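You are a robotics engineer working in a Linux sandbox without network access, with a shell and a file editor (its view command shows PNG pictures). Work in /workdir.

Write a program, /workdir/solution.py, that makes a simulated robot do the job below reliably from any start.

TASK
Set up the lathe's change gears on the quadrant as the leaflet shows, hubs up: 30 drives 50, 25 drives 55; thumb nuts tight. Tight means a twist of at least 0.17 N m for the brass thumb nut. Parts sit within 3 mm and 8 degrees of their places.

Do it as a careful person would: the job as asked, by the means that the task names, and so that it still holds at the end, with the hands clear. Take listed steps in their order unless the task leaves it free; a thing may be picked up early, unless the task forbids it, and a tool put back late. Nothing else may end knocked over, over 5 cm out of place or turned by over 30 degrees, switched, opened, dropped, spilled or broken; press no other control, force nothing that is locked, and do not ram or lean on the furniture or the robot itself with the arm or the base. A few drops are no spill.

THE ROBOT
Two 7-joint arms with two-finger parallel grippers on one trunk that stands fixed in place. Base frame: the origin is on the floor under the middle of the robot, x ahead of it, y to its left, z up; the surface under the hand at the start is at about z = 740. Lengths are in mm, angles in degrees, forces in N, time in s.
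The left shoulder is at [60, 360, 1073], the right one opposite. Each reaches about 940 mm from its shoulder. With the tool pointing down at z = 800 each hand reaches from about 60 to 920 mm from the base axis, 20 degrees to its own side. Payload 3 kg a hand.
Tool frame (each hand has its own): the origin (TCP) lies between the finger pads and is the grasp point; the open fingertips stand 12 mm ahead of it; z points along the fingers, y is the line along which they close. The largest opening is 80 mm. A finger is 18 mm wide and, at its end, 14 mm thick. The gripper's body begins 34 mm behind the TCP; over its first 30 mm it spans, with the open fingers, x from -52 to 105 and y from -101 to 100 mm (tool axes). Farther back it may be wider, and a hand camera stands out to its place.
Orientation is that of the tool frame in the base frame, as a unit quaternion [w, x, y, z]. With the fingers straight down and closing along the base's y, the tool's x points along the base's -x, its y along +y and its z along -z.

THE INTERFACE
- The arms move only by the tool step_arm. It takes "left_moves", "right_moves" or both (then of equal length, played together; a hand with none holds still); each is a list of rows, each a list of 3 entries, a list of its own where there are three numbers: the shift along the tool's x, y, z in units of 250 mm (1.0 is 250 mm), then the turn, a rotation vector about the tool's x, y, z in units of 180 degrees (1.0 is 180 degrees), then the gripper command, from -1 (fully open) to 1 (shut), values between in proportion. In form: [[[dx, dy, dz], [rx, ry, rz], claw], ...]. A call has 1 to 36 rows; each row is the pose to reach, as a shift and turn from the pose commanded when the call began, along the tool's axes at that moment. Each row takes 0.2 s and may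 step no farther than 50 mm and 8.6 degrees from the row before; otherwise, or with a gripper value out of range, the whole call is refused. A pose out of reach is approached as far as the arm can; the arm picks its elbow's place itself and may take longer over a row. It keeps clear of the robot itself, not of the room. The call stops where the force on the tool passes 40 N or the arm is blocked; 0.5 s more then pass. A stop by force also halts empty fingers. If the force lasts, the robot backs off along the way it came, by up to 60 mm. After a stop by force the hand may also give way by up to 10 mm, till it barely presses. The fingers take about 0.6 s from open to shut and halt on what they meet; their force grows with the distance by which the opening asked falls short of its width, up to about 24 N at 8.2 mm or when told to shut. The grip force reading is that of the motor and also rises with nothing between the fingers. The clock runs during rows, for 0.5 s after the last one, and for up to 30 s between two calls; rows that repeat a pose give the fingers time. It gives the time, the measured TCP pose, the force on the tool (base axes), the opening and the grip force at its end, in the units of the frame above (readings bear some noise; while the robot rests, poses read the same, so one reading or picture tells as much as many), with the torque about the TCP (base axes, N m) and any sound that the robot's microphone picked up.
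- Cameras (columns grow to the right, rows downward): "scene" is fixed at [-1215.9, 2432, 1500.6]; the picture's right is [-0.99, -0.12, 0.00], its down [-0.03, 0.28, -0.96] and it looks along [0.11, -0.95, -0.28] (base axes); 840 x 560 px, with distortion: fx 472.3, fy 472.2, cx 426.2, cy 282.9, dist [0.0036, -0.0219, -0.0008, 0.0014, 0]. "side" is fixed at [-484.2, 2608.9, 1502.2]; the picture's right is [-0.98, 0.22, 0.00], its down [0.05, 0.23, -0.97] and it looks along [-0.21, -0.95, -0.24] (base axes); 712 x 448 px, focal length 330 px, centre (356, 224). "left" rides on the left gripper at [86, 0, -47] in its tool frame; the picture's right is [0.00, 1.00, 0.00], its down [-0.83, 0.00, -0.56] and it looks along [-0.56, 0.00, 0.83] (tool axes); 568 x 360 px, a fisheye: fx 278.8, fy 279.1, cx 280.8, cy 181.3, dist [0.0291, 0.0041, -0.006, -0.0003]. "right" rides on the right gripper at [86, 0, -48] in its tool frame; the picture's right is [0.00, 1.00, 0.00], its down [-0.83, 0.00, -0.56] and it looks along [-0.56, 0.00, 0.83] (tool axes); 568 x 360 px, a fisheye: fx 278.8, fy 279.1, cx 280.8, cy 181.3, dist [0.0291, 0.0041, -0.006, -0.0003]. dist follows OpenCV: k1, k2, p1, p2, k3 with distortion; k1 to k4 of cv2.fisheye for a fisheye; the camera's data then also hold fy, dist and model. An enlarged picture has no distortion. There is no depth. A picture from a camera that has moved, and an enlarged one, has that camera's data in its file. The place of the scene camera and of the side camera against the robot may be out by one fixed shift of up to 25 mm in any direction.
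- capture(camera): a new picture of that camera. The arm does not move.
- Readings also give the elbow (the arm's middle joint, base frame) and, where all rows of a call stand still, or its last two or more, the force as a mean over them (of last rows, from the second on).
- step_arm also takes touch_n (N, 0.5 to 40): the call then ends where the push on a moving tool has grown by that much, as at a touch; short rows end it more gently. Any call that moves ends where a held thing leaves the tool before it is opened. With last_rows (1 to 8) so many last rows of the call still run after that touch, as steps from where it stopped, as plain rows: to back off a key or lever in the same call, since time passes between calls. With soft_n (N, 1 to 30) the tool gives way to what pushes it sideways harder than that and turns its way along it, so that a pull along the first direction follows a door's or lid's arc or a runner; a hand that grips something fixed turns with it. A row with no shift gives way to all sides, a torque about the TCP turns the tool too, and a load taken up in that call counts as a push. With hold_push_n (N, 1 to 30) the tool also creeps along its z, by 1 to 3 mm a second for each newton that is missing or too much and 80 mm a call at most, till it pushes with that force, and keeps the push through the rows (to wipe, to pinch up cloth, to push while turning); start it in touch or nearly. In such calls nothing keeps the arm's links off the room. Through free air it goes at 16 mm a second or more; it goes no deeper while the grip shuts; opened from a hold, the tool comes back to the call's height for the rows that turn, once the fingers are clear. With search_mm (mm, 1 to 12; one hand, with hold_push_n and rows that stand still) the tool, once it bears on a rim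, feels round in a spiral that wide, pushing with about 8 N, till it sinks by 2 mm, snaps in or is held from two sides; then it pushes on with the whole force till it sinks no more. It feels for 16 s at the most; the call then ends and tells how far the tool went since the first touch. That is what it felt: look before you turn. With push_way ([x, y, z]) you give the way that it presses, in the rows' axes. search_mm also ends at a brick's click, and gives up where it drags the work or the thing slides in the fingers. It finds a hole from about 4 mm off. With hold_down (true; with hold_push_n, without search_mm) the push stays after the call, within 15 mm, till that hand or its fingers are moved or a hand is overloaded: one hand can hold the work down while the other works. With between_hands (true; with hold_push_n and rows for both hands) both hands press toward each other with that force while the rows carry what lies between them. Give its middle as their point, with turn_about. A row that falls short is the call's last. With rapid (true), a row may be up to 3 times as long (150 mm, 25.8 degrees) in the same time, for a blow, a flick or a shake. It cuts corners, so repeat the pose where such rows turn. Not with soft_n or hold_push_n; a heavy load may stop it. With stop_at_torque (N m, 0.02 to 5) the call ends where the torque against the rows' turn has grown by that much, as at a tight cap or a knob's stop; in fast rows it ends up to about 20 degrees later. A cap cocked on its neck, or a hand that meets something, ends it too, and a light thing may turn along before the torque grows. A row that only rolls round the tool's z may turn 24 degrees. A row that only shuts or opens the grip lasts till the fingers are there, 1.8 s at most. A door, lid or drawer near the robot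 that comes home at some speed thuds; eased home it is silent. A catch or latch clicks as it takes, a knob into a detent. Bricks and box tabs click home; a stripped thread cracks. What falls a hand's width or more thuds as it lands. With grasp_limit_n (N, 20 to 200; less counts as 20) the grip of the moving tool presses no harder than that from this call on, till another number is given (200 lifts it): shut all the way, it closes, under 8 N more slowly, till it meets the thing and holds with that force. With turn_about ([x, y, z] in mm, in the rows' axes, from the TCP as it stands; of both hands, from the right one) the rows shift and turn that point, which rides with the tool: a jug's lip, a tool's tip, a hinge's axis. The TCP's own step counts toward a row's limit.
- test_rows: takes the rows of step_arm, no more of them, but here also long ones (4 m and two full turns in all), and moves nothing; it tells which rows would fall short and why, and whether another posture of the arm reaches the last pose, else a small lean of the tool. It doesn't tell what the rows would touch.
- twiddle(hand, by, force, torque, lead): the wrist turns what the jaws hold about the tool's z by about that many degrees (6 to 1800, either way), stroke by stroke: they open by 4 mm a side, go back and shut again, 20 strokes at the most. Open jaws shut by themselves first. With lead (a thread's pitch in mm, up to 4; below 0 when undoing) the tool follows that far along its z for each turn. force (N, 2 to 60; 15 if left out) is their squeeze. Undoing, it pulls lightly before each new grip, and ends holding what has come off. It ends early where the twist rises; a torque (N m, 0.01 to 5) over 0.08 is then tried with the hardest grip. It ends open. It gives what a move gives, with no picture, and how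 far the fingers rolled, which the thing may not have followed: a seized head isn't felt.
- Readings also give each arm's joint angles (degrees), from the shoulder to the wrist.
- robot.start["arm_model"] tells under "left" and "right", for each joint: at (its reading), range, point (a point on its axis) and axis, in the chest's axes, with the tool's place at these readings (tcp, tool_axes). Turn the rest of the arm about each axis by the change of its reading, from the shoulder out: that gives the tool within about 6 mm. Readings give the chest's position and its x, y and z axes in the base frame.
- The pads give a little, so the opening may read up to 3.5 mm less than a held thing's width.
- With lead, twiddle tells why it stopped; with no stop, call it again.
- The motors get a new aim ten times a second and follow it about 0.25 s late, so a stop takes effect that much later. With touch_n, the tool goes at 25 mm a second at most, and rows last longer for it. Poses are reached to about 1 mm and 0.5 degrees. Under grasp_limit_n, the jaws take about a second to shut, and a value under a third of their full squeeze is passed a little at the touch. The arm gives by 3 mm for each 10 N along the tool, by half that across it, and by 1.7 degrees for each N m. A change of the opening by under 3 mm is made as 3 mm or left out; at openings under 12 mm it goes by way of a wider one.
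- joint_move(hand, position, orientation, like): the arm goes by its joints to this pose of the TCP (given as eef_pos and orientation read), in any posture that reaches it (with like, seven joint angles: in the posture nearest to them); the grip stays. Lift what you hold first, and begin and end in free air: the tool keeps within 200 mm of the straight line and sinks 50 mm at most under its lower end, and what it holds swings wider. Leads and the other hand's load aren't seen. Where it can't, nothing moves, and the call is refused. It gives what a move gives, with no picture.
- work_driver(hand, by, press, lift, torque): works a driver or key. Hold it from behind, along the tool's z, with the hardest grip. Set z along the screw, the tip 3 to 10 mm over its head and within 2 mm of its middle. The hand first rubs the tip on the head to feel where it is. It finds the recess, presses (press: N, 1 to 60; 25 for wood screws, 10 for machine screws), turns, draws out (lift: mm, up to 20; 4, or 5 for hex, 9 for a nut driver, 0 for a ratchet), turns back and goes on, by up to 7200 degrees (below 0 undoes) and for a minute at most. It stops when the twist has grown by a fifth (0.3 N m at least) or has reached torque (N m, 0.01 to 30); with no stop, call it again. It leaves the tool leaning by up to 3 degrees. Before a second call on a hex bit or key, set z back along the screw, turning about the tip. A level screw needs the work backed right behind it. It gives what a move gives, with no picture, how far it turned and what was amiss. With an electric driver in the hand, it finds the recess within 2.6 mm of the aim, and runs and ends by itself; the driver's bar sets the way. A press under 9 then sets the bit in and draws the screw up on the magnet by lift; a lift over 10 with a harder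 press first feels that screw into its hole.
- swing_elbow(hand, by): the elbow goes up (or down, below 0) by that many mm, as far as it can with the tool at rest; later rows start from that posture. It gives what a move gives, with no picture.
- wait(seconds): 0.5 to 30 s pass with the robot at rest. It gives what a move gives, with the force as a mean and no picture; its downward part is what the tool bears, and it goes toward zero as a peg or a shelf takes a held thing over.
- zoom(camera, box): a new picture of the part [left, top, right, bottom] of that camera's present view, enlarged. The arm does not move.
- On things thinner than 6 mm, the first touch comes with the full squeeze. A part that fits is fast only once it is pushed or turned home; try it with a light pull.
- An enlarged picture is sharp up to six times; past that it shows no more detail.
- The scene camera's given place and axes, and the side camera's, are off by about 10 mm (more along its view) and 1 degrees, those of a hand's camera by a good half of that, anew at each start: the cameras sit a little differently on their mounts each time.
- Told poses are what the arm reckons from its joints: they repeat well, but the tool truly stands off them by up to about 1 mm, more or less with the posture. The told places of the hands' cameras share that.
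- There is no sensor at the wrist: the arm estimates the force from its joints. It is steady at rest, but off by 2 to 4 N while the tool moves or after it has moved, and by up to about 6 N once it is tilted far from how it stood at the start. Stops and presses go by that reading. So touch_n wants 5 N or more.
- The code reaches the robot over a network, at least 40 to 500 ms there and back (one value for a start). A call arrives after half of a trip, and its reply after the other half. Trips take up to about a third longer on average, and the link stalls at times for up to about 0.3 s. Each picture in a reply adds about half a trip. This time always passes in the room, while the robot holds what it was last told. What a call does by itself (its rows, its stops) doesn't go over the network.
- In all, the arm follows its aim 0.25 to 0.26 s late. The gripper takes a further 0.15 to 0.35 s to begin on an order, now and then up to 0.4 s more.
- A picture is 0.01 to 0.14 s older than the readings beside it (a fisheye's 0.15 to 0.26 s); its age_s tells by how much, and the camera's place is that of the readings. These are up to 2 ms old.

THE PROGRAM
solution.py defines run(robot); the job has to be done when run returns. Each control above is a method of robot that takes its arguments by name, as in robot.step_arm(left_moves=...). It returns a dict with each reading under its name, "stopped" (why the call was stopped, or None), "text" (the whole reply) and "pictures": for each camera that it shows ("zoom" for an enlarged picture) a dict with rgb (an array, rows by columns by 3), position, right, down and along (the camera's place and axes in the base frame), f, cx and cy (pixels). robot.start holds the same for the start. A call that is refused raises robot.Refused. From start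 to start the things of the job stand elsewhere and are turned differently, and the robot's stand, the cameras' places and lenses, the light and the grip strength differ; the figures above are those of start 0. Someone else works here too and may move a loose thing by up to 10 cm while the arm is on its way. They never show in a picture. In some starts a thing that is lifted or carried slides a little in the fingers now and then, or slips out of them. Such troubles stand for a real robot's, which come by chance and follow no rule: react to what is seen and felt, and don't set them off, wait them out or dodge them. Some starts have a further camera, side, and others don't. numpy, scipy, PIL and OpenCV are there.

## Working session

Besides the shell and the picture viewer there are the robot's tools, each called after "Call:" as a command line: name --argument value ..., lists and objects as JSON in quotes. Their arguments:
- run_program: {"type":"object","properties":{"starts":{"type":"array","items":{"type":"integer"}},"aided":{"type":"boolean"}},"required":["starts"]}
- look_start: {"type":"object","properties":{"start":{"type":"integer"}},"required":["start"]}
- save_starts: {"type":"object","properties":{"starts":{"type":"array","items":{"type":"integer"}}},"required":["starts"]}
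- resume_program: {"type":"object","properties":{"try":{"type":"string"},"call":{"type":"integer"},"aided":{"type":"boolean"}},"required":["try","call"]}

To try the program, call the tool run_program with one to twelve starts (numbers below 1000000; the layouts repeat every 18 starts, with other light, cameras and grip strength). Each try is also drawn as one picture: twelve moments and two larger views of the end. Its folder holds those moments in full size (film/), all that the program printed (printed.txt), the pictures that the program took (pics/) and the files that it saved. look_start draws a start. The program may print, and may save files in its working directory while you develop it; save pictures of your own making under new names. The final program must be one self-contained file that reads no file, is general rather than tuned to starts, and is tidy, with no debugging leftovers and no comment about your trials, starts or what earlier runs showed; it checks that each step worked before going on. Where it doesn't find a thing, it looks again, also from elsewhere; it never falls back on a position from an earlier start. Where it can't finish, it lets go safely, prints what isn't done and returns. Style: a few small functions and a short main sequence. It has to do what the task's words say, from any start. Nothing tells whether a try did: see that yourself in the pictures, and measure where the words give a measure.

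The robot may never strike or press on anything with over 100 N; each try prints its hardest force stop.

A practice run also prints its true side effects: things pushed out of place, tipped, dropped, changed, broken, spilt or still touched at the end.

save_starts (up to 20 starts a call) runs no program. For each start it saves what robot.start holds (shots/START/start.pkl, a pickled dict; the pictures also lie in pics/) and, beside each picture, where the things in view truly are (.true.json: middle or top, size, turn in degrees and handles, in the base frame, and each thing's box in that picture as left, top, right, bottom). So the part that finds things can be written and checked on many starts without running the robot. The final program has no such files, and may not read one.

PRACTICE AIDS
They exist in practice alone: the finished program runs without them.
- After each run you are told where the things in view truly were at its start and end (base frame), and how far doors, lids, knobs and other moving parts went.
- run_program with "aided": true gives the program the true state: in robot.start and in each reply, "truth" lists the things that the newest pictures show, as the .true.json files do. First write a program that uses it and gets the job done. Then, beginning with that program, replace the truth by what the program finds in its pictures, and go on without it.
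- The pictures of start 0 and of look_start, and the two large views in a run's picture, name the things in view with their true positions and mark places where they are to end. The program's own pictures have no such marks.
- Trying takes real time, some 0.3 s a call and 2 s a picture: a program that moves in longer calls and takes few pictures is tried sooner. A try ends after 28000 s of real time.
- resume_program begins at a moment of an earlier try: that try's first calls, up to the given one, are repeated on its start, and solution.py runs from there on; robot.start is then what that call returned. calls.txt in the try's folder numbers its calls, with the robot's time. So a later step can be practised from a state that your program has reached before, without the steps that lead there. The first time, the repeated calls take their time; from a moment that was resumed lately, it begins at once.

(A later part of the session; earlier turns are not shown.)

View /workdir/my/a.png

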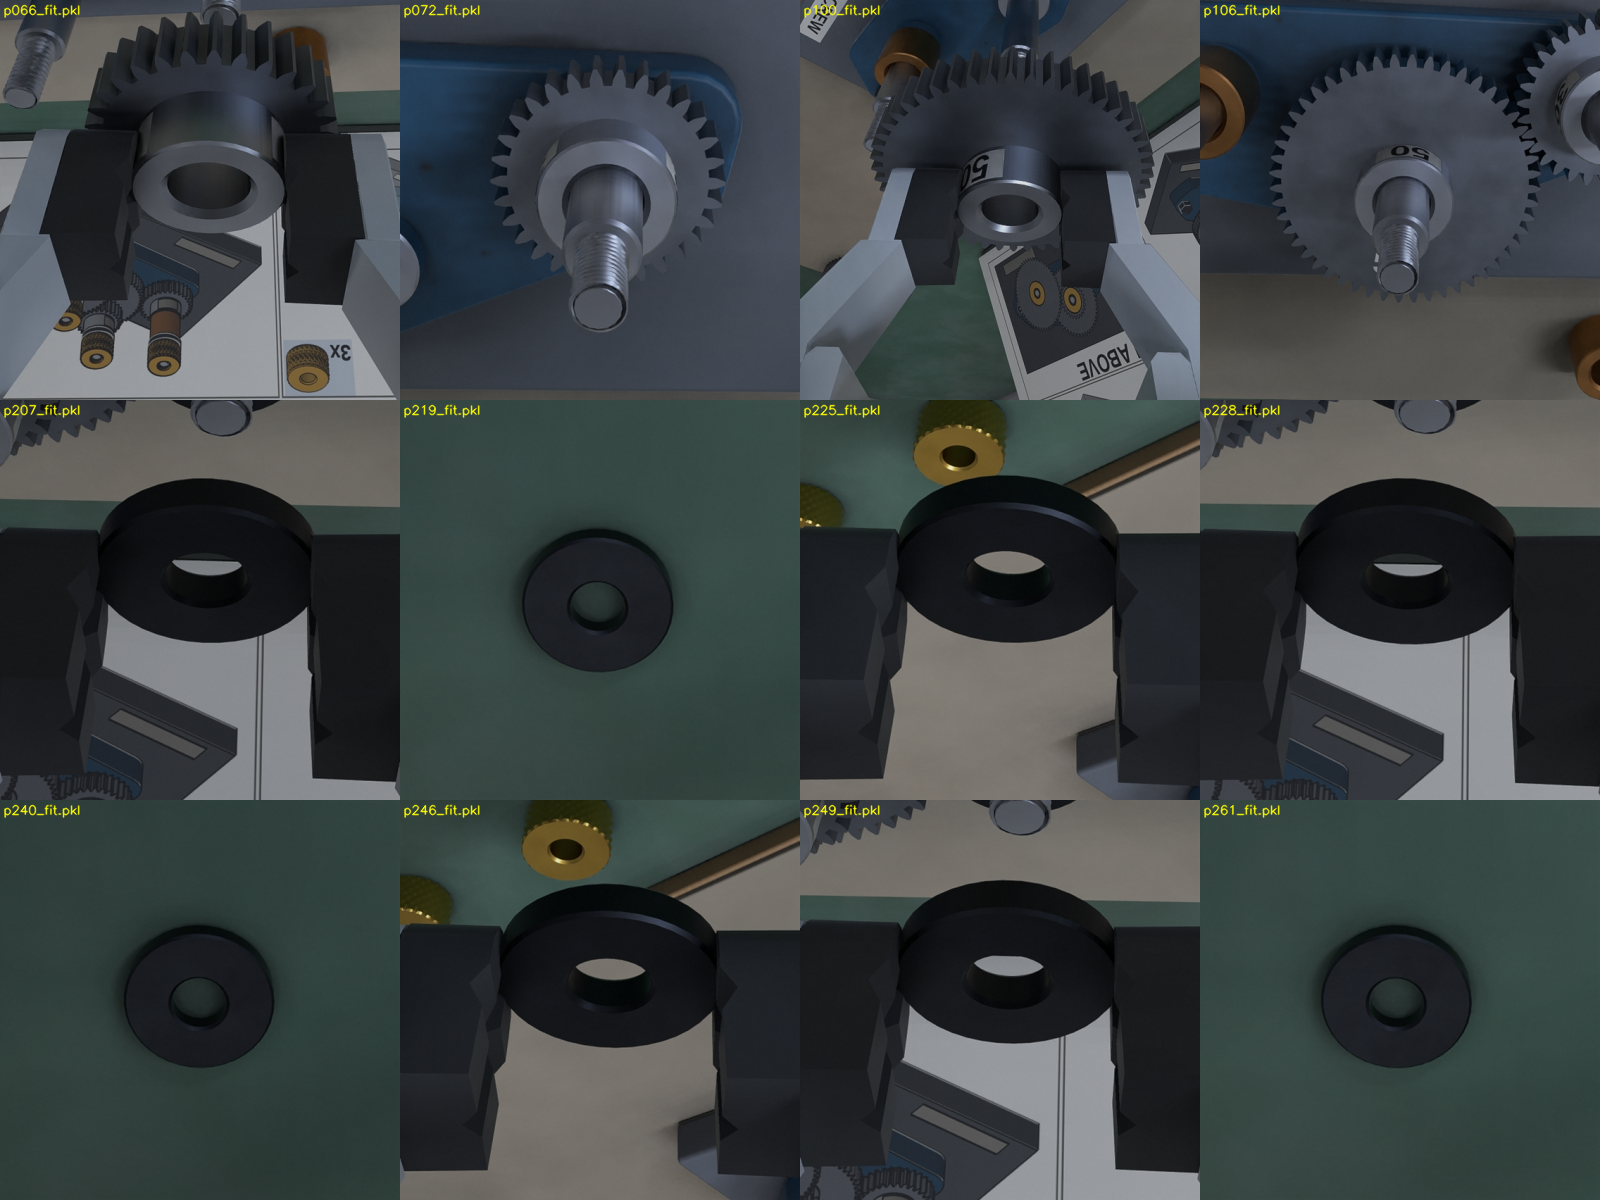

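```bash
cd /workdir && wc -l src/*.py && cat src/a_head.py src/b_vision.py
```

```text
  100 src/a_head.py
  287 src/b_vision.py
  170 src/c_hand.py
  174 src/d_bench.py
  174 src/e_job.py
  905 total
"""Sets up a lathe's change gears on the quadrant, in the order of the leaflet.

Lengths are in mm and angles in degrees, in the robot's base frame unless said otherwise.
"""
from dataclasses import dataclass, replace

import cv2
import numpy as np
from scipy.ndimage import maximum_filter, uniform_filter1d
from scipy.optimize import least_squares
from scipy.spatial.transform import Rotation

UP = np.array([0.0, 0.0, 1.0])
BENCH_Z = 740.0


@dataclass(frozen=True)
class Kind:
    """A ring-shaped part; the pads reach `grip` down its wall. A gear's radius and wall are those of its hub."""
    name: str
    radius: float
    bevel: float
    bore: float
    bore_bevel: float
    wall: float
    height: float
    grip: float
    teeth: int = 0

    @property
    def outer(self):
        return MODULE * (self.teeth / 2 + 1) if self.teeth else self.radius


MODULE = 1.25
GEARS = {n: Kind(f"{n} tooth gear", 11.5, 0.4, 6.2, 1.0, 9.0, 17.0, 7.6, n) for n in (25, 30, 40, 50, 55)}
SPACER = Kind("spacer", 11.0, 0.4, 6.2, 1.0, 17.0, 17.0, 10.0)
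WASHER = Kind("washer", 12.0, 0.4, 4.3, 0.5, 4.0, 4.0, 3.4)
NUT = Kind("thumb nut", 11.9, 0.5, 4.2, 0.7, 12.0, 12.0, 10.0)
NUT_LEAD = 1.25
NUT_TORQUE = 0.25

# The quadrant, measured from the middle of its plate's face; x points away from the labels.
STUDS = {"spindle": (-7.0, 45.45), "middle": (14.2, 0.0), "leadscrew": (-7.0, -45.45)}
PLATE = (55.0, 100.0)
LABELS = [(-44.7, 57.0), (-44.7, -57.0)]
LABEL = (5.5, 28.0)
COLLAR_Z, COLLAR_RADIUS = 17.2, 9.75
STUD_Z, STUD_FACE = 67.4, 3.12
ARM_Z = 11.0
BOARD_X, BOARD_Y, BOARD_Z = (-155.0, 115.0), (-320.0, 320.0), -14.2
PEGS = [(-105.0, y, -1.0) for y in (85.0, 145.0, 205.0)]
LEAFLET_X, LEAFLET_LEAN = 130.0, 0.7
CLOTH_Z = BENCH_Z + 80

STEPS = [(GEARS[30], "spindle"), (SPACER, "leadscrew"), (GEARS[50], "middle"),
         (SPACER, "spindle"), (GEARS[25], "middle"), (GEARS[55], "leadscrew")]
STEPS += [(kind, stud) for kind in (WASHER, NUT) for stud in STUDS]
MESHES_WITH = {GEARS[50]: (GEARS[30], "spindle"), GEARS[55]: (GEARS[25], "middle")}


class Setback(Exception):
    """A step went wrong and may be tried again."""


# ---------------------------------------------------------------- geometry

def unit(v):
    return v / np.linalg.norm(v, axis=-1, keepdims=True)


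def turn(vector):
    return Rotation.from_rotvec(vector, degrees=True).as_matrix()


def angle_between(a, b):
    return np.degrees(np.arccos(np.clip(unit(a) @ unit(b), -1, 1)))


def heading(v):
    return np.degrees(np.arctan2(v[1], v[0]))


def across(axis):
    """Two unit vectors square to the axis; for an upright axis, the base's x and y."""
    first = unit(np.cross([0, 1, 0] if abs(axis[1]) < 0.9 else [1, 0, 0], axis))
    return first, np.cross(axis, first)


def spokes(axis, count):
    first, second = across(axis)
    angles = np.arange(count)[:, None] * 2 * np.pi / count
    return np.cos(angles) * first + np.sin(angles) * second


def attitude(yaw, pitch=0.0):
    """Tool axes with the fingers down; a positive pitch raises the camera's side."""
    return turn([0, 0, yaw]) @ np.diag([-1.0, 1.0, -1.0]) @ turn([0, pitch, 0])


# ---------------------------------------------------------------- pictures and edges

class Picture:
    """A picture that is read at points in space, whatever its lens."""

    def __init__(self, raw, origin, axes):
        self.image = raw["rgb"].astype(np.float32)
        self.origin, self.axes = origin, axes
        self.focal = np.array([raw["f"], raw.get("fy", raw["f"])])
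        self.centre = np.array([raw["cx"], raw["cy"]])
        self.fisheye = raw["dist"] if raw.get("model") == "fisheye" else None

    def project(self, points):
        local = (points - self.origin) @ self.axes
        if self.fisheye is None:
            return self.centre + self.focal * local[..., :2] / np.maximum(local[..., 2:], 1e-3)
        side = np.linalg.norm(local[..., :2], axis=-1, keepdims=True) + 1e-9
        theta = np.arctan2(side, local[..., 2:])
        bent = theta * (1 + sum(k * theta ** (2 * i + 2) for i, k in enumerate(self.fisheye)))
        return self.centre + self.focal * local[..., :2] * bent / side

    def shows(self, points):
        pixels = self.project(points)
        inside = np.all((pixels > 2) & (pixels < np.array(self.image.shape[1::-1]) - 3), axis=-1)
        if self.fisheye is not None:
            inside &= unit(points - self.origin) @ self.axes[:, 2] > 0.53
        return inside

    def grain(self, point):
        """The size of a pixel at that point."""
        local = (point - self.origin) @ self.axes
        return (local[2] if self.fisheye is None else np.linalg.norm(local)) / self.focal[0]

    def colours(self, grid, blur=0.7):
        pixels = self.project(grid).astype(np.float32)
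        image = cv2.GaussianBlur(self.image, (0, 0), blur)
        return cv2.remap(image, pixels[..., 0], pixels[..., 1], cv2.INTER_CUBIC,
                         borderMode=cv2.BORDER_REPLICATE).clip(0, 255)


def sweep(picture, things, reach, cell):
    """Slides each thing across the line of sight; gives them where they match the edges best, the best first."""
    centre = things[0].origin
    sight = unit(centre - picture.origin)
    plane = np.array(across(sight))
    depth = np.linalg.norm(centre - picture.origin)

    def flat(points):
        rays = points - picture.origin
        return (rays * depth / (rays @ sight)[:, None]) @ plane.T

    outlines = [thing.outline(picture) for thing in things]
    size = int(max(np.abs(flat(points)).max() for points, _ in outlines) / cell) + 2
    margin = int(reach / cell)
    steps = np.arange(-size - margin, size + margin + 1) * cell
    grid = centre + steps[None, :, None] * plane[0] + steps[:, None, None] * plane[1]
    patch = np.sqrt(picture.colours(grid, max(0.7, 0.6 * cell / picture.grain(centre))) + 10)
    dx, dy = cv2.Sobel(patch, -1, 1, 0), cv2.Sobel(patch, -1, 0, 1)
    xx, yy, xy = (dx * dx).sum(-1), (dy * dy).sum(-1), (dx * dy).sum(-1)
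    weight = picture.shows(grid) / (xx + yy + 4 * np.median(xx + yy) + 0.3)
    edges = cv2.GaussianBlur(np.dstack([(yy - xx) * weight, -2 * xy * weight]).astype(np.float32), (0, 0), 0.8)
    matches = []
    for thing, (points, tangents) in zip(things, outlines):
        at = flat(points)
        way = unit(flat(points + 0.01 * tangents) - at)
        cells = np.rint(at / cell).astype(int) + size
        template = np.zeros((2 * size + 1, 2 * size + 1, 2), np.float32)
        np.add.at(template, (cells[:, 1], cells[:, 0]),
                  np.stack([way[:, 0] ** 2 - way[:, 1] ** 2, 2 * way[:, 0] * way[:, 1]], -1))
        _, score, _, best = cv2.minMaxLoc(cv2.matchTemplate(edges, template, cv2.TM_CCORR))
        shift = (np.array(best) - margin) * cell @ plane
        matches.append((score / np.sqrt(len(points)), replace(thing, origin=thing.origin + shift)))
    return [thing for _, thing in sorted(matches, key=lambda match: -match[0])]


def find_edges(picture, points, tangents, reach):
    """The edge beside each outline point, as the normal of its plane through the camera; zero where there is none."""
    grain = picture.grain(points.mean(0))
    normals = unit(np.cross(points - picture.origin, tangents))
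    count = int(max(reach / grain, 1.5) * 3) + 1
    offsets = np.arange(-count, count + 1) * grain / 3
    line = points[:, None] + offsets[None, :, None] * normals[:, None]
    strip = np.concatenate([line + k * grain * tangents[:, None] for k in (-2, -1, 0, 1, 2)])
    profile = np.sqrt(picture.colours(strip) + 10).reshape(5, *line.shape).mean(0)
    slope = np.linalg.norm(np.gradient(profile, axis=1), axis=-1) * 3
    inner = slope[:, 1:-1]
    peaks = np.where((inner >= slope[:, :-2]) & (inner > slope[:, 2:]), inner, 0)
    best = (np.sqrt(peaks) * np.exp(-(offsets[1:-1] / offsets[-1]) ** 2)).argmax(1)
    rows = np.arange(len(points))
    found = (peaks[rows, best] > 0.12) & picture.shows(points)
    return unit(np.cross(line[rows, best + 1] - picture.origin, tangents)) * found[:, None]


def fit(picture, guess, slack, reaches):
    """Lays a thing's outline on the picture's edges; gives it with the share of the outline that lies on them.

    Its shift and turn from the guess, in its own axes, are held loosely to within the slack.
    """
    change, slack = np.zeros(6), np.array(slack, float)
    grain = picture.grain(guess.origin)
    for reach in reaches:
        thing = guess.moved(change)
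        points, tangents = thing.outline(picture)
        local = thing.local(points)
        normals = find_edges(picture, points, tangents, reach)
        scale = max(reach / 4, grain / 2)

        def gaps(trial):
            return ((guess.moved(trial).place(local) - picture.origin) * normals).sum(1)

        def misfit(trial):
            scaled = gaps(trial) / scale
            return np.r_[np.sign(scaled) * np.sqrt(np.log1p(scaled ** 2)), trial / slack]

        change = least_squares(misfit, change, x_scale=slack, max_nfev=12).x
    return guess.moved(change), np.mean(normals.any(1) & (np.abs(gaps(change)) < max(0.12, 0.8 * grain)))


# ---------------------------------------------------------------- the quadrant and the parts

@dataclass(eq=False)
class Body:
    origin: np.ndarray
    axes: np.ndarray

    def place(self, local):
        return self.origin + np.asarray(local, float) @ self.axes.T

    def local(self, points):
        return (points - self.origin) @ self.axes

    def carry(self, thing):
        """A thing given in this body's frame, in the base frame."""
        return replace(thing, origin=self.place(thing.origin), axes=self.axes @ thing.axes)

    def adopt(self, thing):
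        """A thing given in the base frame, in this body's frame."""
        return replace(thing, origin=self.local(thing.origin), axes=self.axes.T @ thing.axes)

    def moved(self, change):
        return replace(self, origin=self.place(change[:3]), axes=self.axes @ turn(change[3:]))

    def outline(self, picture):
        """Points on the edges that this camera should see, and the edges' directions there."""
        points, tangents = (np.vstack(column) for column in zip(*self.edges(self.local(picture.origin))))
        return self.place(points), tangents @ self.axes.T


@dataclass(eq=False)
class Quadrant(Body):
    bare: bool = True

    def levelled(self):
        return replace(self, axes=turn([0, 0, heading(self.axes[:, 0])]))

    def stud(self, name, height=STUD_Z):
        return self.place([*STUDS[name], height])

    def edges(self, eye):
        """The labels' borders and the studs' ends; while the studs are bare, their collars too."""
        for middle in LABELS:
            for along, count in ((0, 6), (1, 20)):
                for side in (-1, 1):
                    edge = np.full((count, 2), float(side))
                    edge[:, along] = np.linspace(-0.85, 0.85, count)
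                    yield np.c_[middle + edge * LABEL, np.zeros(count)], np.tile(np.eye(3)[along], (count, 1))
        for radius, height, count in [(STUD_FACE, STUD_Z, 12)] + [(COLLAR_RADIUS, COLLAR_Z, 24)] * self.bare:
            for stud in STUDS.values():
                yield [*stud, height] + radius * spokes(UP, count), np.cross(UP, spokes(UP, count))


@dataclass(eq=False)
class Part(Body):
    """Its origin is the middle of its top face, and z its axis; a gear's x points at a tooth."""
    kind: Kind

    @property
    def axis(self):
        return self.axes[:, 2]

    @property
    def foot(self):
        return self.origin - self.kind.height * self.axis

    def edges(self, eye):
        kind, out = self.kind, spokes(UP, 40)
        rings = [(kind.radius - kind.bevel, 0, UP), (kind.radius, kind.bevel, out + UP),
                 (kind.bore + kind.bore_bevel, 0, UP), (kind.bore, kind.bore_bevel, UP - out),
                 (kind.radius, kind.wall, out)]
        for radius, depth, normal in rings:
            points = radius * out - depth * UP
            seen = (unit(eye - points) * unit(normal)).sum(1) > 0.1
            yield points[seen], np.cross(UP, out[seen])
        count = int(kind.wall * np.linalg.norm(unit(eye)[:2]) / 1.5)
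        for side in (-1, 1):
            angle = np.arctan2(eye[1], eye[0]) + side * np.arccos(min(1, kind.radius / np.hypot(*eye[:2])))
            depths = (np.arange(count)[:, None] + 0.5) * kind.wall / max(count, 1)
            yield kind.radius * np.array([np.cos(angle), np.sin(angle), 0]) - depths * UP, np.tile(UP, (count, 1))


def fit_quadrant(picture, guess, reach, yaws=(0,)):
    """The quadrant near the guess, and the share of its outline that was seen."""
    sight = unit(guess.origin - picture.origin) @ guess.axes
    depths = (0, -5, 5, -10, 10, -15, 15) if len(yaws) == 1 and reach > 10 else (0,)
    trials = [guess.moved([*(depth * sight), 0, 0, yaw]) for yaw in yaws for depth in depths]
    return fit(picture, sweep(picture, trials, reach, 1.0)[0], (5, 5, 8, 1, 1, 2), (2.5, 2, 1.5, 1, 0.7, 0.5))


def read_teeth(picture, gear):
    """The gear turned so that its x points at a tooth, and how clearly its number of teeth shows."""
    teeth = gear.kind.teeth
    out = spokes(UP, 12 * teeth)
    radii = MODULE * (teeth / 2 + np.array([-1.9, -0.6, -0.3, 0, 0.3]))
    rings = gear.place(radii[:, None, None] * out - gear.kind.wall * UP)
    colours = np.sqrt(picture.colours(rings) + 10)
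    unlike_disc = np.tanh(np.linalg.norm(colours[1:] - colours[0], axis=-1)).mean(0)
    ripple = (unlike_disc - uniform_filter1d(unlike_disc, 12, mode="wrap")) * picture.shows(rings[-1])
    wave = -np.fft.rfft(ripple)[teeth] / len(ripple)
    return gear.moved([0, 0, 0, 0, 0, -np.angle(wave, deg=True) / teeth]), abs(wave) / (ripple.std() + 0.02)


def looks_like(picture, part):
    """Whether the face has its kind's colour: only bronze and brass are warm."""
    kind = part.kind
    face = part.place((kind.radius + kind.bore) / 2 * spokes(UP, 24))
    red, _, blue = np.median(picture.colours(face[None])[0], axis=0)
    warm = red > 1.45 * blue + 5 or (red > 240 and not kind.teeth)
    return warm == (kind in (SPACER, NUT))


def fit_part(picture, guesses, reach):
    """The part that is seen near one of the guesses, or None; and the share of its outline that was seen."""
    fits = [fit(picture, guess, (3, 3, 6, 8, 8, 1), (1.2, 0.8, 0.5, 0.3, 0.2))
            for guess in sweep(picture, guesses, reach, 0.5)[:3]]
    part, share = max(fits, key=lambda pair: pair[1])
    if part.kind.teeth:
        part, clearness = max((read_teeth(picture, replace(part, kind=gear)) for gear in GEARS.values()),
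                              key=lambda reading: reading[1])
        share *= clearness > 0.15
    return (part, share) if share > 0.45 and looks_like(picture, part) else (None, 0.0)


def leanings(picture, origin, kind):
    """Guesses at a part that leans in any way which shows the camera its face."""
    leans = [turn(tilt * way) for tilt in range(0, 55, 9) for way in spokes(UP, max(1, round(tilt / 1.6)))]
    return [Part(origin, axes, kind) for axes in leans if angle_between(axes[:, 2], picture.origin - origin) < 70]


def identify(picture, spot):
    """The part whose face is near that spot, or None."""
    fits = [fit_part(picture, leanings(picture, spot, kind), 10) for kind in (GEARS[40], SPACER, WASHER, NUT)]
    part, share = max(fits, key=lambda pair: pair[1])
    return part if share > 0.55 else None


def ground_grid(centre, half, height, cell):
    x, y = (np.arange(-h, h + cell / 2, cell) + c for c, h in zip(centre, half))
    return np.stack([*np.meshgrid(x, y, indexing="ij"), np.full((len(x), len(y)), height)], -1)


def blue_spots(picture, count=3):
    """The bluest places on the bench: where the quadrant's painted arm may be."""
    grid = ground_grid((650, 0), (350, 600), BENCH_Z + 35, 3)
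    red, green, blue = np.log(picture.colours(grid, 1.0) + 10).transpose(2, 0, 1)
    tint = np.minimum(2.5 * (blue - green), blue - red)
    tint = cv2.GaussianBlur(np.where(picture.shows(grid), tint, -0.5), (0, 0), 4)
    for _ in range(count):
        spot = grid[np.unravel_index(tint.argmax(), tint.shape)]
        yield spot
        tint[np.linalg.norm(grid - spot, axis=-1) < 90] = -1


def bores(picture, grid, least):
    """Spots that differ from their surroundings on all sides, as a bore does from its face; the clearest first."""
    middle, *around = (np.sqrt(picture.colours(grid + 9 * way, 1.0) + 10) for way in [0, *spokes(UP, 12)])
    contrast = np.linalg.norm(around - middle, axis=-1).min(0) * picture.shows(grid)
    peaks = (contrast == maximum_filter(contrast, 15)) & (contrast > least)
    return grid[peaks][np.argsort(-contrast[peaks])]


def cloth(picture, grid):
    """Where something yellow lies that is too large for a part: the duster."""
    red, green, blue = picture.colours(grid).transpose(2, 0, 1)
    yellow = (np.minimum(red, green) > 2 * blue) & picture.shows(grid)
    return cv2.morphologyEx(yellow.astype(np.uint8), cv2.MORPH_OPEN, np.ones((22, 22))) > 0
```

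```bash
cd /workdir && cat src/c_hand.py src/d_bench.py
```

```text
# ---------------------------------------------------------------- the hands

TIP, PAD = 12.4, 9.0
CAMERA = np.array([86.0, 0.0, -47.3])
CRUISE_Z = 866.0
UPPER_ARM, FOREARM = 326.0, 393.0
# A shelf runs along the wall beside the right shoulder, so that elbow stays low and ahead.
STEEPEST_UPPER_ARM = {"left": 105.0, "right": 72.0}
PARKING = {"left": (450.0, 380.0, 1000.0), "right": (750.0, -370.0, 875.0)}


class Hand(Body):
    """One arm with its gripper and camera, and the quadrant as this arm reckons it."""

    def __init__(self, robot, name):
        self.robot, self.name = robot, name
        self.side = 1 if name == "left" else -1
        self.shoulder = np.add(robot.start["chest position"], robot.start["arm_model"][name]["point"][0])
        self.read(robot.start)
        self.lens = robot.start["pictures"][name]
        self.camera_axes = self.axes.T @ self.told_axes(self.lens)
        self.camera_place = CAMERA @ self.camera_axes
        self.camera_turn = np.eye(3)
        self.opening = 80.0
        self.quadrant = None
        self.held = None

    @staticmethod
    def told_axes(raw):
        return np.stack([raw["right"], raw["down"], raw["along"]], 1)

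    def read(self, reply):
        w, x, y, z = reply[self.name + "_orientation"]
        self.axes = Rotation.from_quat([x, y, z, w]).as_matrix()
        self.origin = np.array(reply[self.name + "_eef_pos"])
        self.width = reply[self.name + "_gripper_width"]
        self.yaw = heading(self.axes[:, 1] @ turn([0, 0, 90]))
        self.pitch = np.degrees(np.arctan2(self.axes[2, 0], -self.axes[2, 2]))
        return reply

    def play(self, poses, **options):
        """Runs through the poses and tells whether it was stopped on the way."""
        rows = [[list(self.local(position) / 250), list(Rotation.from_matrix(self.axes.T @ axes).as_rotvec() / np.pi),
                 1 - self.opening / 40] for position, axes in poses]
        stopped = self.read(self.robot.step_arm(**{self.name + "_moves": rows}, **options))["stopped"]
        if self.held and (self.width < 12 or "left the tool" in (stopped or "")):
            kind, self.held = self.held.kind, None
            raise Setback(f"the {kind.name} is not between the fingers")
        return bool(stopped)

    def move(self, position, yaw=None, pitch=None):
        """Goes smoothly through free air."""
        goal = np.r_[position, self.yaw if yaw is None else yaw, self.pitch if pitch is None else pitch]
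        for _ in range(3):
            start = np.r_[self.origin, self.yaw, self.pitch]
            way = goal - start
            count = int(1.5 * max(np.linalg.norm(way[:3]) / (25 if self.held else 45), np.linalg.norm(way[3:]) / 8)) + 2
            times = np.r_[np.arange(1, count + 1) / count, 1]
            path = start + (times ** 2 * (3 - 2 * times))[:, None] * way
            for leg in np.array_split(path, count // 36 + 1):
                if self.play([(pose[:3], attitude(*pose[3:])) for pose in leg]):
                    raise Setback(f"the {self.name} hand met something on its way")
            if np.linalg.norm(self.origin - position) < 3:
                return
        raise Setback(f"the {self.name} hand fell short of its aim")

    def feel_to(self, position, axes, speed=20.0, touch=11.0):
        """Goes straight and slowly till it is there or is held up; gives the distance that is left."""
        count = min(35, int(np.linalg.norm(position - self.origin) / (0.2 * speed)) + 1)
        path = [*np.linspace(self.origin, position, count + 1)[1:], position]
        self.play([(point, axes) for point in path], touch_n=touch)
        return np.linalg.norm(self.origin - position)

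    def rise(self):
        """Backs out along the fingers till the hand is above the studs."""
        if self.origin[2] < CRUISE_Z - 3:
            self.move(self.place([0, 0, (CRUISE_Z - self.origin[2]) / self.axes[2, 2]]))

    def travel(self, position, yaw, pitch):
        self.rise()
        self.move(position, yaw, pitch)

    def park(self):
        if np.linalg.norm(self.origin - PARKING[self.name]) > 10:
            self.travel(np.array(PARKING[self.name]), 0, 0)

    def set_jaws(self, opening):
        self.opening = opening
        self.play([(self.origin, self.axes)] * 4)

    def reaches(self, position, yaw, pitch, spare=8.0):
        """Whether the arm is long enough, its elbow stays low enough and its wrist can roll that far."""
        tool = attitude(yaw, pitch)[:, 2]
        flange = position - 207 * tool - self.shoulder
        wrist = flange - 88 * unit(flange - (flange @ tool) * tool)
        span = np.linalg.norm(wrist)
        if not 250 < span < UPPER_ARM + FOREARM - spare:
            return False
        bend = np.arccos((UPPER_ARM ** 2 + span ** 2 - FOREARM ** 2) / (2 * UPPER_ARM * span))
        steepness = np.degrees(bend + np.arcsin(wrist[2] / span))
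        return steepness < STEEPEST_UPPER_ARM[self.name] and -150 < self.side * (yaw - heading(flange)) < 95

    def picture(self, raw, told=None):
        told = self.told_axes(raw) if told is None else told
        return Picture(raw, self.origin + told @ self.camera_place, told @ self.camera_turn)

    def look(self):
        return self.picture(self.robot.capture(camera=self.name)["pictures"][self.name])

    def zoom(self, point, radius):
        """An enlarged picture of the ball of that radius about the point."""
        view = self.picture(self.lens, self.axes @ self.camera_axes)
        size = np.array(view.image.shape[1::-1])
        rim = view.project(point + radius * spokes(unit(point - view.origin), 12))
        low, high = rim.min(0), rim.max(0)
        grow = np.maximum(0, 45 - (high - low) / 2)
        box = [int(v) for v in (*np.clip(low - grow, 0, size - 30), *np.clip(high + grow, 30, size))]
        return self.picture(self.robot.zoom(camera=self.name, box=box)["pictures"]["zoom"])

    def view(self, point, distance, yaw, pitch, slant):
        """Goes where the camera sees the point at that slant from straight down, or as near as it reaches."""
        ray = turn([0, 0, yaw]) @ turn([0, -slant, 0]) @ -UP
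        place = point - distance * ray - attitude(yaw, pitch) @ CAMERA
        place[2] = max(place[2], CRUISE_Z)
        ways = [unit((place - self.shoulder) * [1, 1, 0]) * step for step in sorted(range(-300, 300, 5), key=abs)]
        self.travel(next((place + way for way in ways if self.reaches(place + way, yaw, pitch, 20)), place), yaw, pitch)


def locate_quadrant(hand):
    """Looks over the bench, from more places if need be, till the quadrant is seen."""
    for place in [(520, 150, 1030), (600, 280, 1000), (560, 0, 1000), (400, 200, 1000)]:
        hand.travel(np.array(place), 0, 0)
        for spot in blue_spots(hand.look()):
            guess = Quadrant(spot - ARM_Z * UP, np.eye(3))
            picture = hand.zoom(guess.origin, 140)
            guess, _ = fit_quadrant(picture, guess, 40, range(-180, 180, 3))
            guess, share = fit_quadrant(picture, guess.levelled(), 20)
            if share > 0.6:
                return guess.levelled()
    raise Setback("the quadrant is not to be seen")


def calibrate(hand, guess):
    """Finds the camera's true mount and the quadrant's place from views of it all round."""
    toward = heading(guess.origin - hand.shoulder)
    views = []
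    for swing, pitch, slant in [(0, 0, 25), (-55, 0, 25), (-25, -22, 45), (20, 18, 12), (55, 0, 25), (0, -10, 35)]:
        hand.view(guess.origin, 215, toward + swing, pitch, slant)
        picture = hand.zoom(guess.origin + 10 * UP, 105)
        seen, share = fit_quadrant(picture, guess, 30)
        if share > 0.5:
            normals = find_edges(picture, *seen.outline(picture), 0.5)
            views.append((hand.origin, picture.axes @ hand.camera_turn.T, normals @ picture.axes))
    if len(views) < 4:
        raise Setback(f"the {hand.name} camera saw too little of the quadrant")

    def quadrant(values):
        return guess.moved([*values[6:9], 0, 0, values[9]])

    def misfit(values):
        points = quadrant(values).outline(picture)[0]
        return np.concatenate([((points - tool - told @ values[:3]) @ told @ turn(values[3:6]) * normals).sum(1)
                               for tool, told, normals in views])

    values = least_squares(misfit, np.r_[hand.camera_place, np.zeros(7)]).x
    values = least_squares(misfit, values, loss="cauchy", f_scale=0.2).x
    hand.camera_place, hand.camera_turn = values[:3], turn(values[3:6])
    hand.quadrant = replace(quadrant(values), bare=False)


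# ---------------------------------------------------------------- what lies on the bench

def rim_points(part):
    """Points round a part's upper rims, and round its foot."""
    kind, out = part.kind, spokes(UP, 24)
    return part.place(np.vstack([kind.radius * out, kind.outer * out - kind.wall * UP, kind.outer * out - kind.height * UP]))


def sheet(xs, ys, z):
    x, y = np.meshgrid(xs, ys)
    return np.c_[x.ravel(), y.ravel(), np.full(x.size, z)]


def fixture_points():
    """Points on the board's rim, the pegs, the quadrant's plate and arm, and the leaflet, in the quadrant's frame."""
    along, over = np.arange(*BOARD_Y, 6), np.arange(*BOARD_X, 6)
    plate = [np.linspace(-half, half, int(half / 3)) for half in PLATE]
    points = [sheet(BOARD_X, along, BOARD_Z), sheet(over, BOARD_Y, BOARD_Z), sheet(*plate, 0.0),
              sheet(np.linspace(-22, 22, 6), np.linspace(-70, 62, 16), ARM_Z)]
    points += [peg + 4 * spokes(UP, 6) for peg in PEGS]
    points += [sheet(LEAFLET_X + LEAFLET_LEAN * rise, along[::2], rise - 24) for rise in range(0, 200, 12)]
    return np.vstack(points)


class Bench:
    """The two hands, the loose parts that they have seen, and the parts on the studs (in the quadrant's frame)."""

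    def __init__(self, robot):
        self.hands = [Hand(robot, "left"), Hand(robot, "right")]
        self.loose = []
        self.stacks = {stud: [] for stud in STUDS}
        self.cloth = np.zeros((0, 3))

    @property
    def quadrant(self):
        return self.hands[0].quadrant

    def make_way_for(self, hand):
        for other in self.hands:
            if other is not hand:
                other.park()

    def seat(self, stud):
        """The height over the quadrant's plate at which the next part on that stud will rest."""
        return COLLAR_Z + sum(part.kind.height for part in self.stacks[stud])

    def obstacles(self, near, without=None):
        """Points on all that the gripper has to keep clear of there, but for one loose part."""
        points = [fixture_points()]
        for stud in STUDS:
            points += [[*STUDS[stud], z] + 6 * spokes(UP, 8) for z in np.linspace(COLLAR_Z, STUD_Z, 8)]
            points += [rim_points(part) for part in self.stacks[stud]]
        points = np.vstack([self.quadrant.place(np.vstack(points)), self.cloth,
                            *(rim_points(part) for part in self.loose if part is not without)])
        return points[np.linalg.norm((points - near)[:, :2], axis=1) < 170]

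    def scan(self, hand, centre, swing=0.0, slant=10.0, least=3.0):
        """Looks down on the bench round that place, and notes the parts that lie there."""
        self.make_way_for(hand)
        hand.opening = 80.0
        hand.view(np.r_[centre[:2], BENCH_Z], 330, swing, 25 - slant, slant)
        picture = hand.look()
        grid = ground_grid(centre, (130, 250), BENCH_Z + 20, 1.5)
        self.cloth = np.vstack([self.cloth, grid[::6, ::6][cloth(picture, grid)[::6, ::6]] * [1, 1, 0] + CLOTH_Z * UP])
        fixed = [hand.quadrant.stud(stud, z) for stud in STUDS for z in np.linspace(COLLAR_Z, STUD_Z, 6)]
        fixed += [hand.quadrant.place([x, y + k * 12, 0]) for x, y in LABELS for k in range(-2, 3)]
        for spot in bores(picture, grid, least)[:30]:
            known = np.array(fixed + [part.origin for part in self.loose])
            aside = np.linalg.norm(np.cross(known - spot, unit(spot - picture.origin)), axis=1)
            if aside.min() > 16 and hand.quadrant.local(spot)[0] < LEAFLET_X + 15:
                self.note(identify(hand.zoom(spot, 50), spot))

    def note(self, part):
        """Takes a part into the list, in place of any that it must be or that it has replaced."""
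        if part:
            self.loose = [other for other in self.loose if np.linalg.norm(other.origin - part.origin) > 18
                          and not (part.kind.teeth and other.kind == part.kind)] + [part]

    def survey(self, wanted=None, **how):
        """Scans the whole bench, or only till a part of the wanted kind is known."""
        for hand in self.hands:
            for x in (0, -220):
                if not self.known(wanted):
                    self.scan(hand, self.quadrant.place([x, 190 * hand.side, 0]), **how)

    def known(self, kind):
        return [part for part in self.loose if part.kind == kind]

    def seek(self, kind):
        """The loose parts of that kind; where none is known, it looks again, and then from other sides."""
        for how in [{}, {"swing": 35, "slant": 25, "least": 1.8}, {"swing": -35, "slant": 25, "least": 1.8}]:
            self.survey(kind, **how)
        if not self.known(kind):
            raise Setback(f"no {kind.name} is to be seen")
        return self.known(kind)

    def free_spot(self):
        """The clearest place on the mat before the board; both hands reach there."""
        spots = sheet(np.arange(-260, -200, 15) + self.quadrant.origin[0], np.arange(-90, 91, 15), BENCH_Z)
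        others = self.obstacles(spots.mean(0))
        others = np.vstack([others, *(rim_points(part) for part in self.loose)])
        return spots[np.linalg.norm((spots[:, None] - others)[..., :2], axis=-1).min(1).argmax()]


# ---------------------------------------------------------------- planning a hold

JAW_ROOM = 13.0
LEAST_CLEARANCE = 1.0


def clearance(points, position, axes, opening):
    """How far the points stay from the gripper while it comes in along its fingers."""
    x, y, z = ((points - position) @ axes).T
    y, jaw = np.abs(y), opening / 2
    blocks = [(-PAD, PAD, jaw, jaw + 14, TIP), (-11, 11, jaw, jaw + 26, -7), (-22, 22, 0, 103, -34),
              (-52, 0, 0, 17, -45), (70, 114, 0, 14, -49), (0, 114, 0, 14, -60)]
    return min(np.max([x0 - x, x - x1, y0 - y, y - y1, z - end], axis=0).min(initial=99) for x0, x1, y0, y1, end in blocks)


def grasp_point(part, axes):
    """Where the TCP goes so that the pads take the part's wall and their tips stay off what is under it."""
    lean = np.radians(angle_between(-axes[:, 2], part.axis))
    depth = part.kind.grip
    if part.kind == WASHER and part.foot[2] > BENCH_Z + 13:
        depth += 1.2
    return part.origin + part.axis * (TIP * np.cos(lean) + PAD * np.sin(lean) - depth)


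def plan_pick(bench, hand, part, stud):
    """The best (merit, yaw, pitch) for this hand to take the part with, or None."""
    points = bench.obstacles(part.origin, part)
    toward = heading(part.origin - hand.shoulder)
    axis = part.axis if angle_between(part.axis, UP) > 7 else UP
    plans = []
    for yaw in range(-120, 121, 4):
        level = attitude(yaw)
        slope = np.degrees(np.arctan2(-axis @ level[:, 0], axis[2]))
        if abs(axis @ level[:, 1]) > 0.05:
            continue
        for lean in sorted(range(-45, 46, 3), key=abs):
            pitch = slope + lean
            axes = attitude(yaw, pitch)
            position = grasp_point(part, axes)
            if -22 < pitch < 30 and hand.reaches(position, yaw, pitch):
                room = clearance(points, position, axes, 2 * part.kind.radius + JAW_ROOM)
                if room > LEAST_CLEARANCE:
                    direct = lean == 0 and hand.reaches(hand.quadrant.stud(stud), toward, 0)
                    plans.append((min(room, 8) + 8 * direct - 0.2 * abs(lean) - 0.02 * abs(yaw - toward), yaw, pitch))
                    break
    return max(plans, default=None)


def upright_pitch(held):
    """The tool's pitch at which a part held like that stands upright."""
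    return np.degrees(np.arctan2(held.axis[0], -held.axis[2]))


def plan_place(bench, hand, foot):
    """The yaw and pitch with which the hand best stands what it holds upright on that foot, or None."""
    held = hand.held
    points = bench.obstacles(foot)
    pitch = upright_pitch(held)
    toward = heading(foot - hand.shoulder)
    plans = []
    for yaw in range(-100, 101, 4):
        axes = attitude(yaw, pitch)
        position = foot - axes @ held.foot
        if hand.reaches(position, yaw, pitch):
            room = clearance(points, position, axes, 2 * held.kind.radius + JAW_ROOM)
            if room > LEAST_CLEARANCE:
                plans.append((min(room, 4) - 0.02 * abs(yaw) - 0.005 * abs(yaw - toward), yaw, pitch))
    return max(plans)[1:] if plans else None
```

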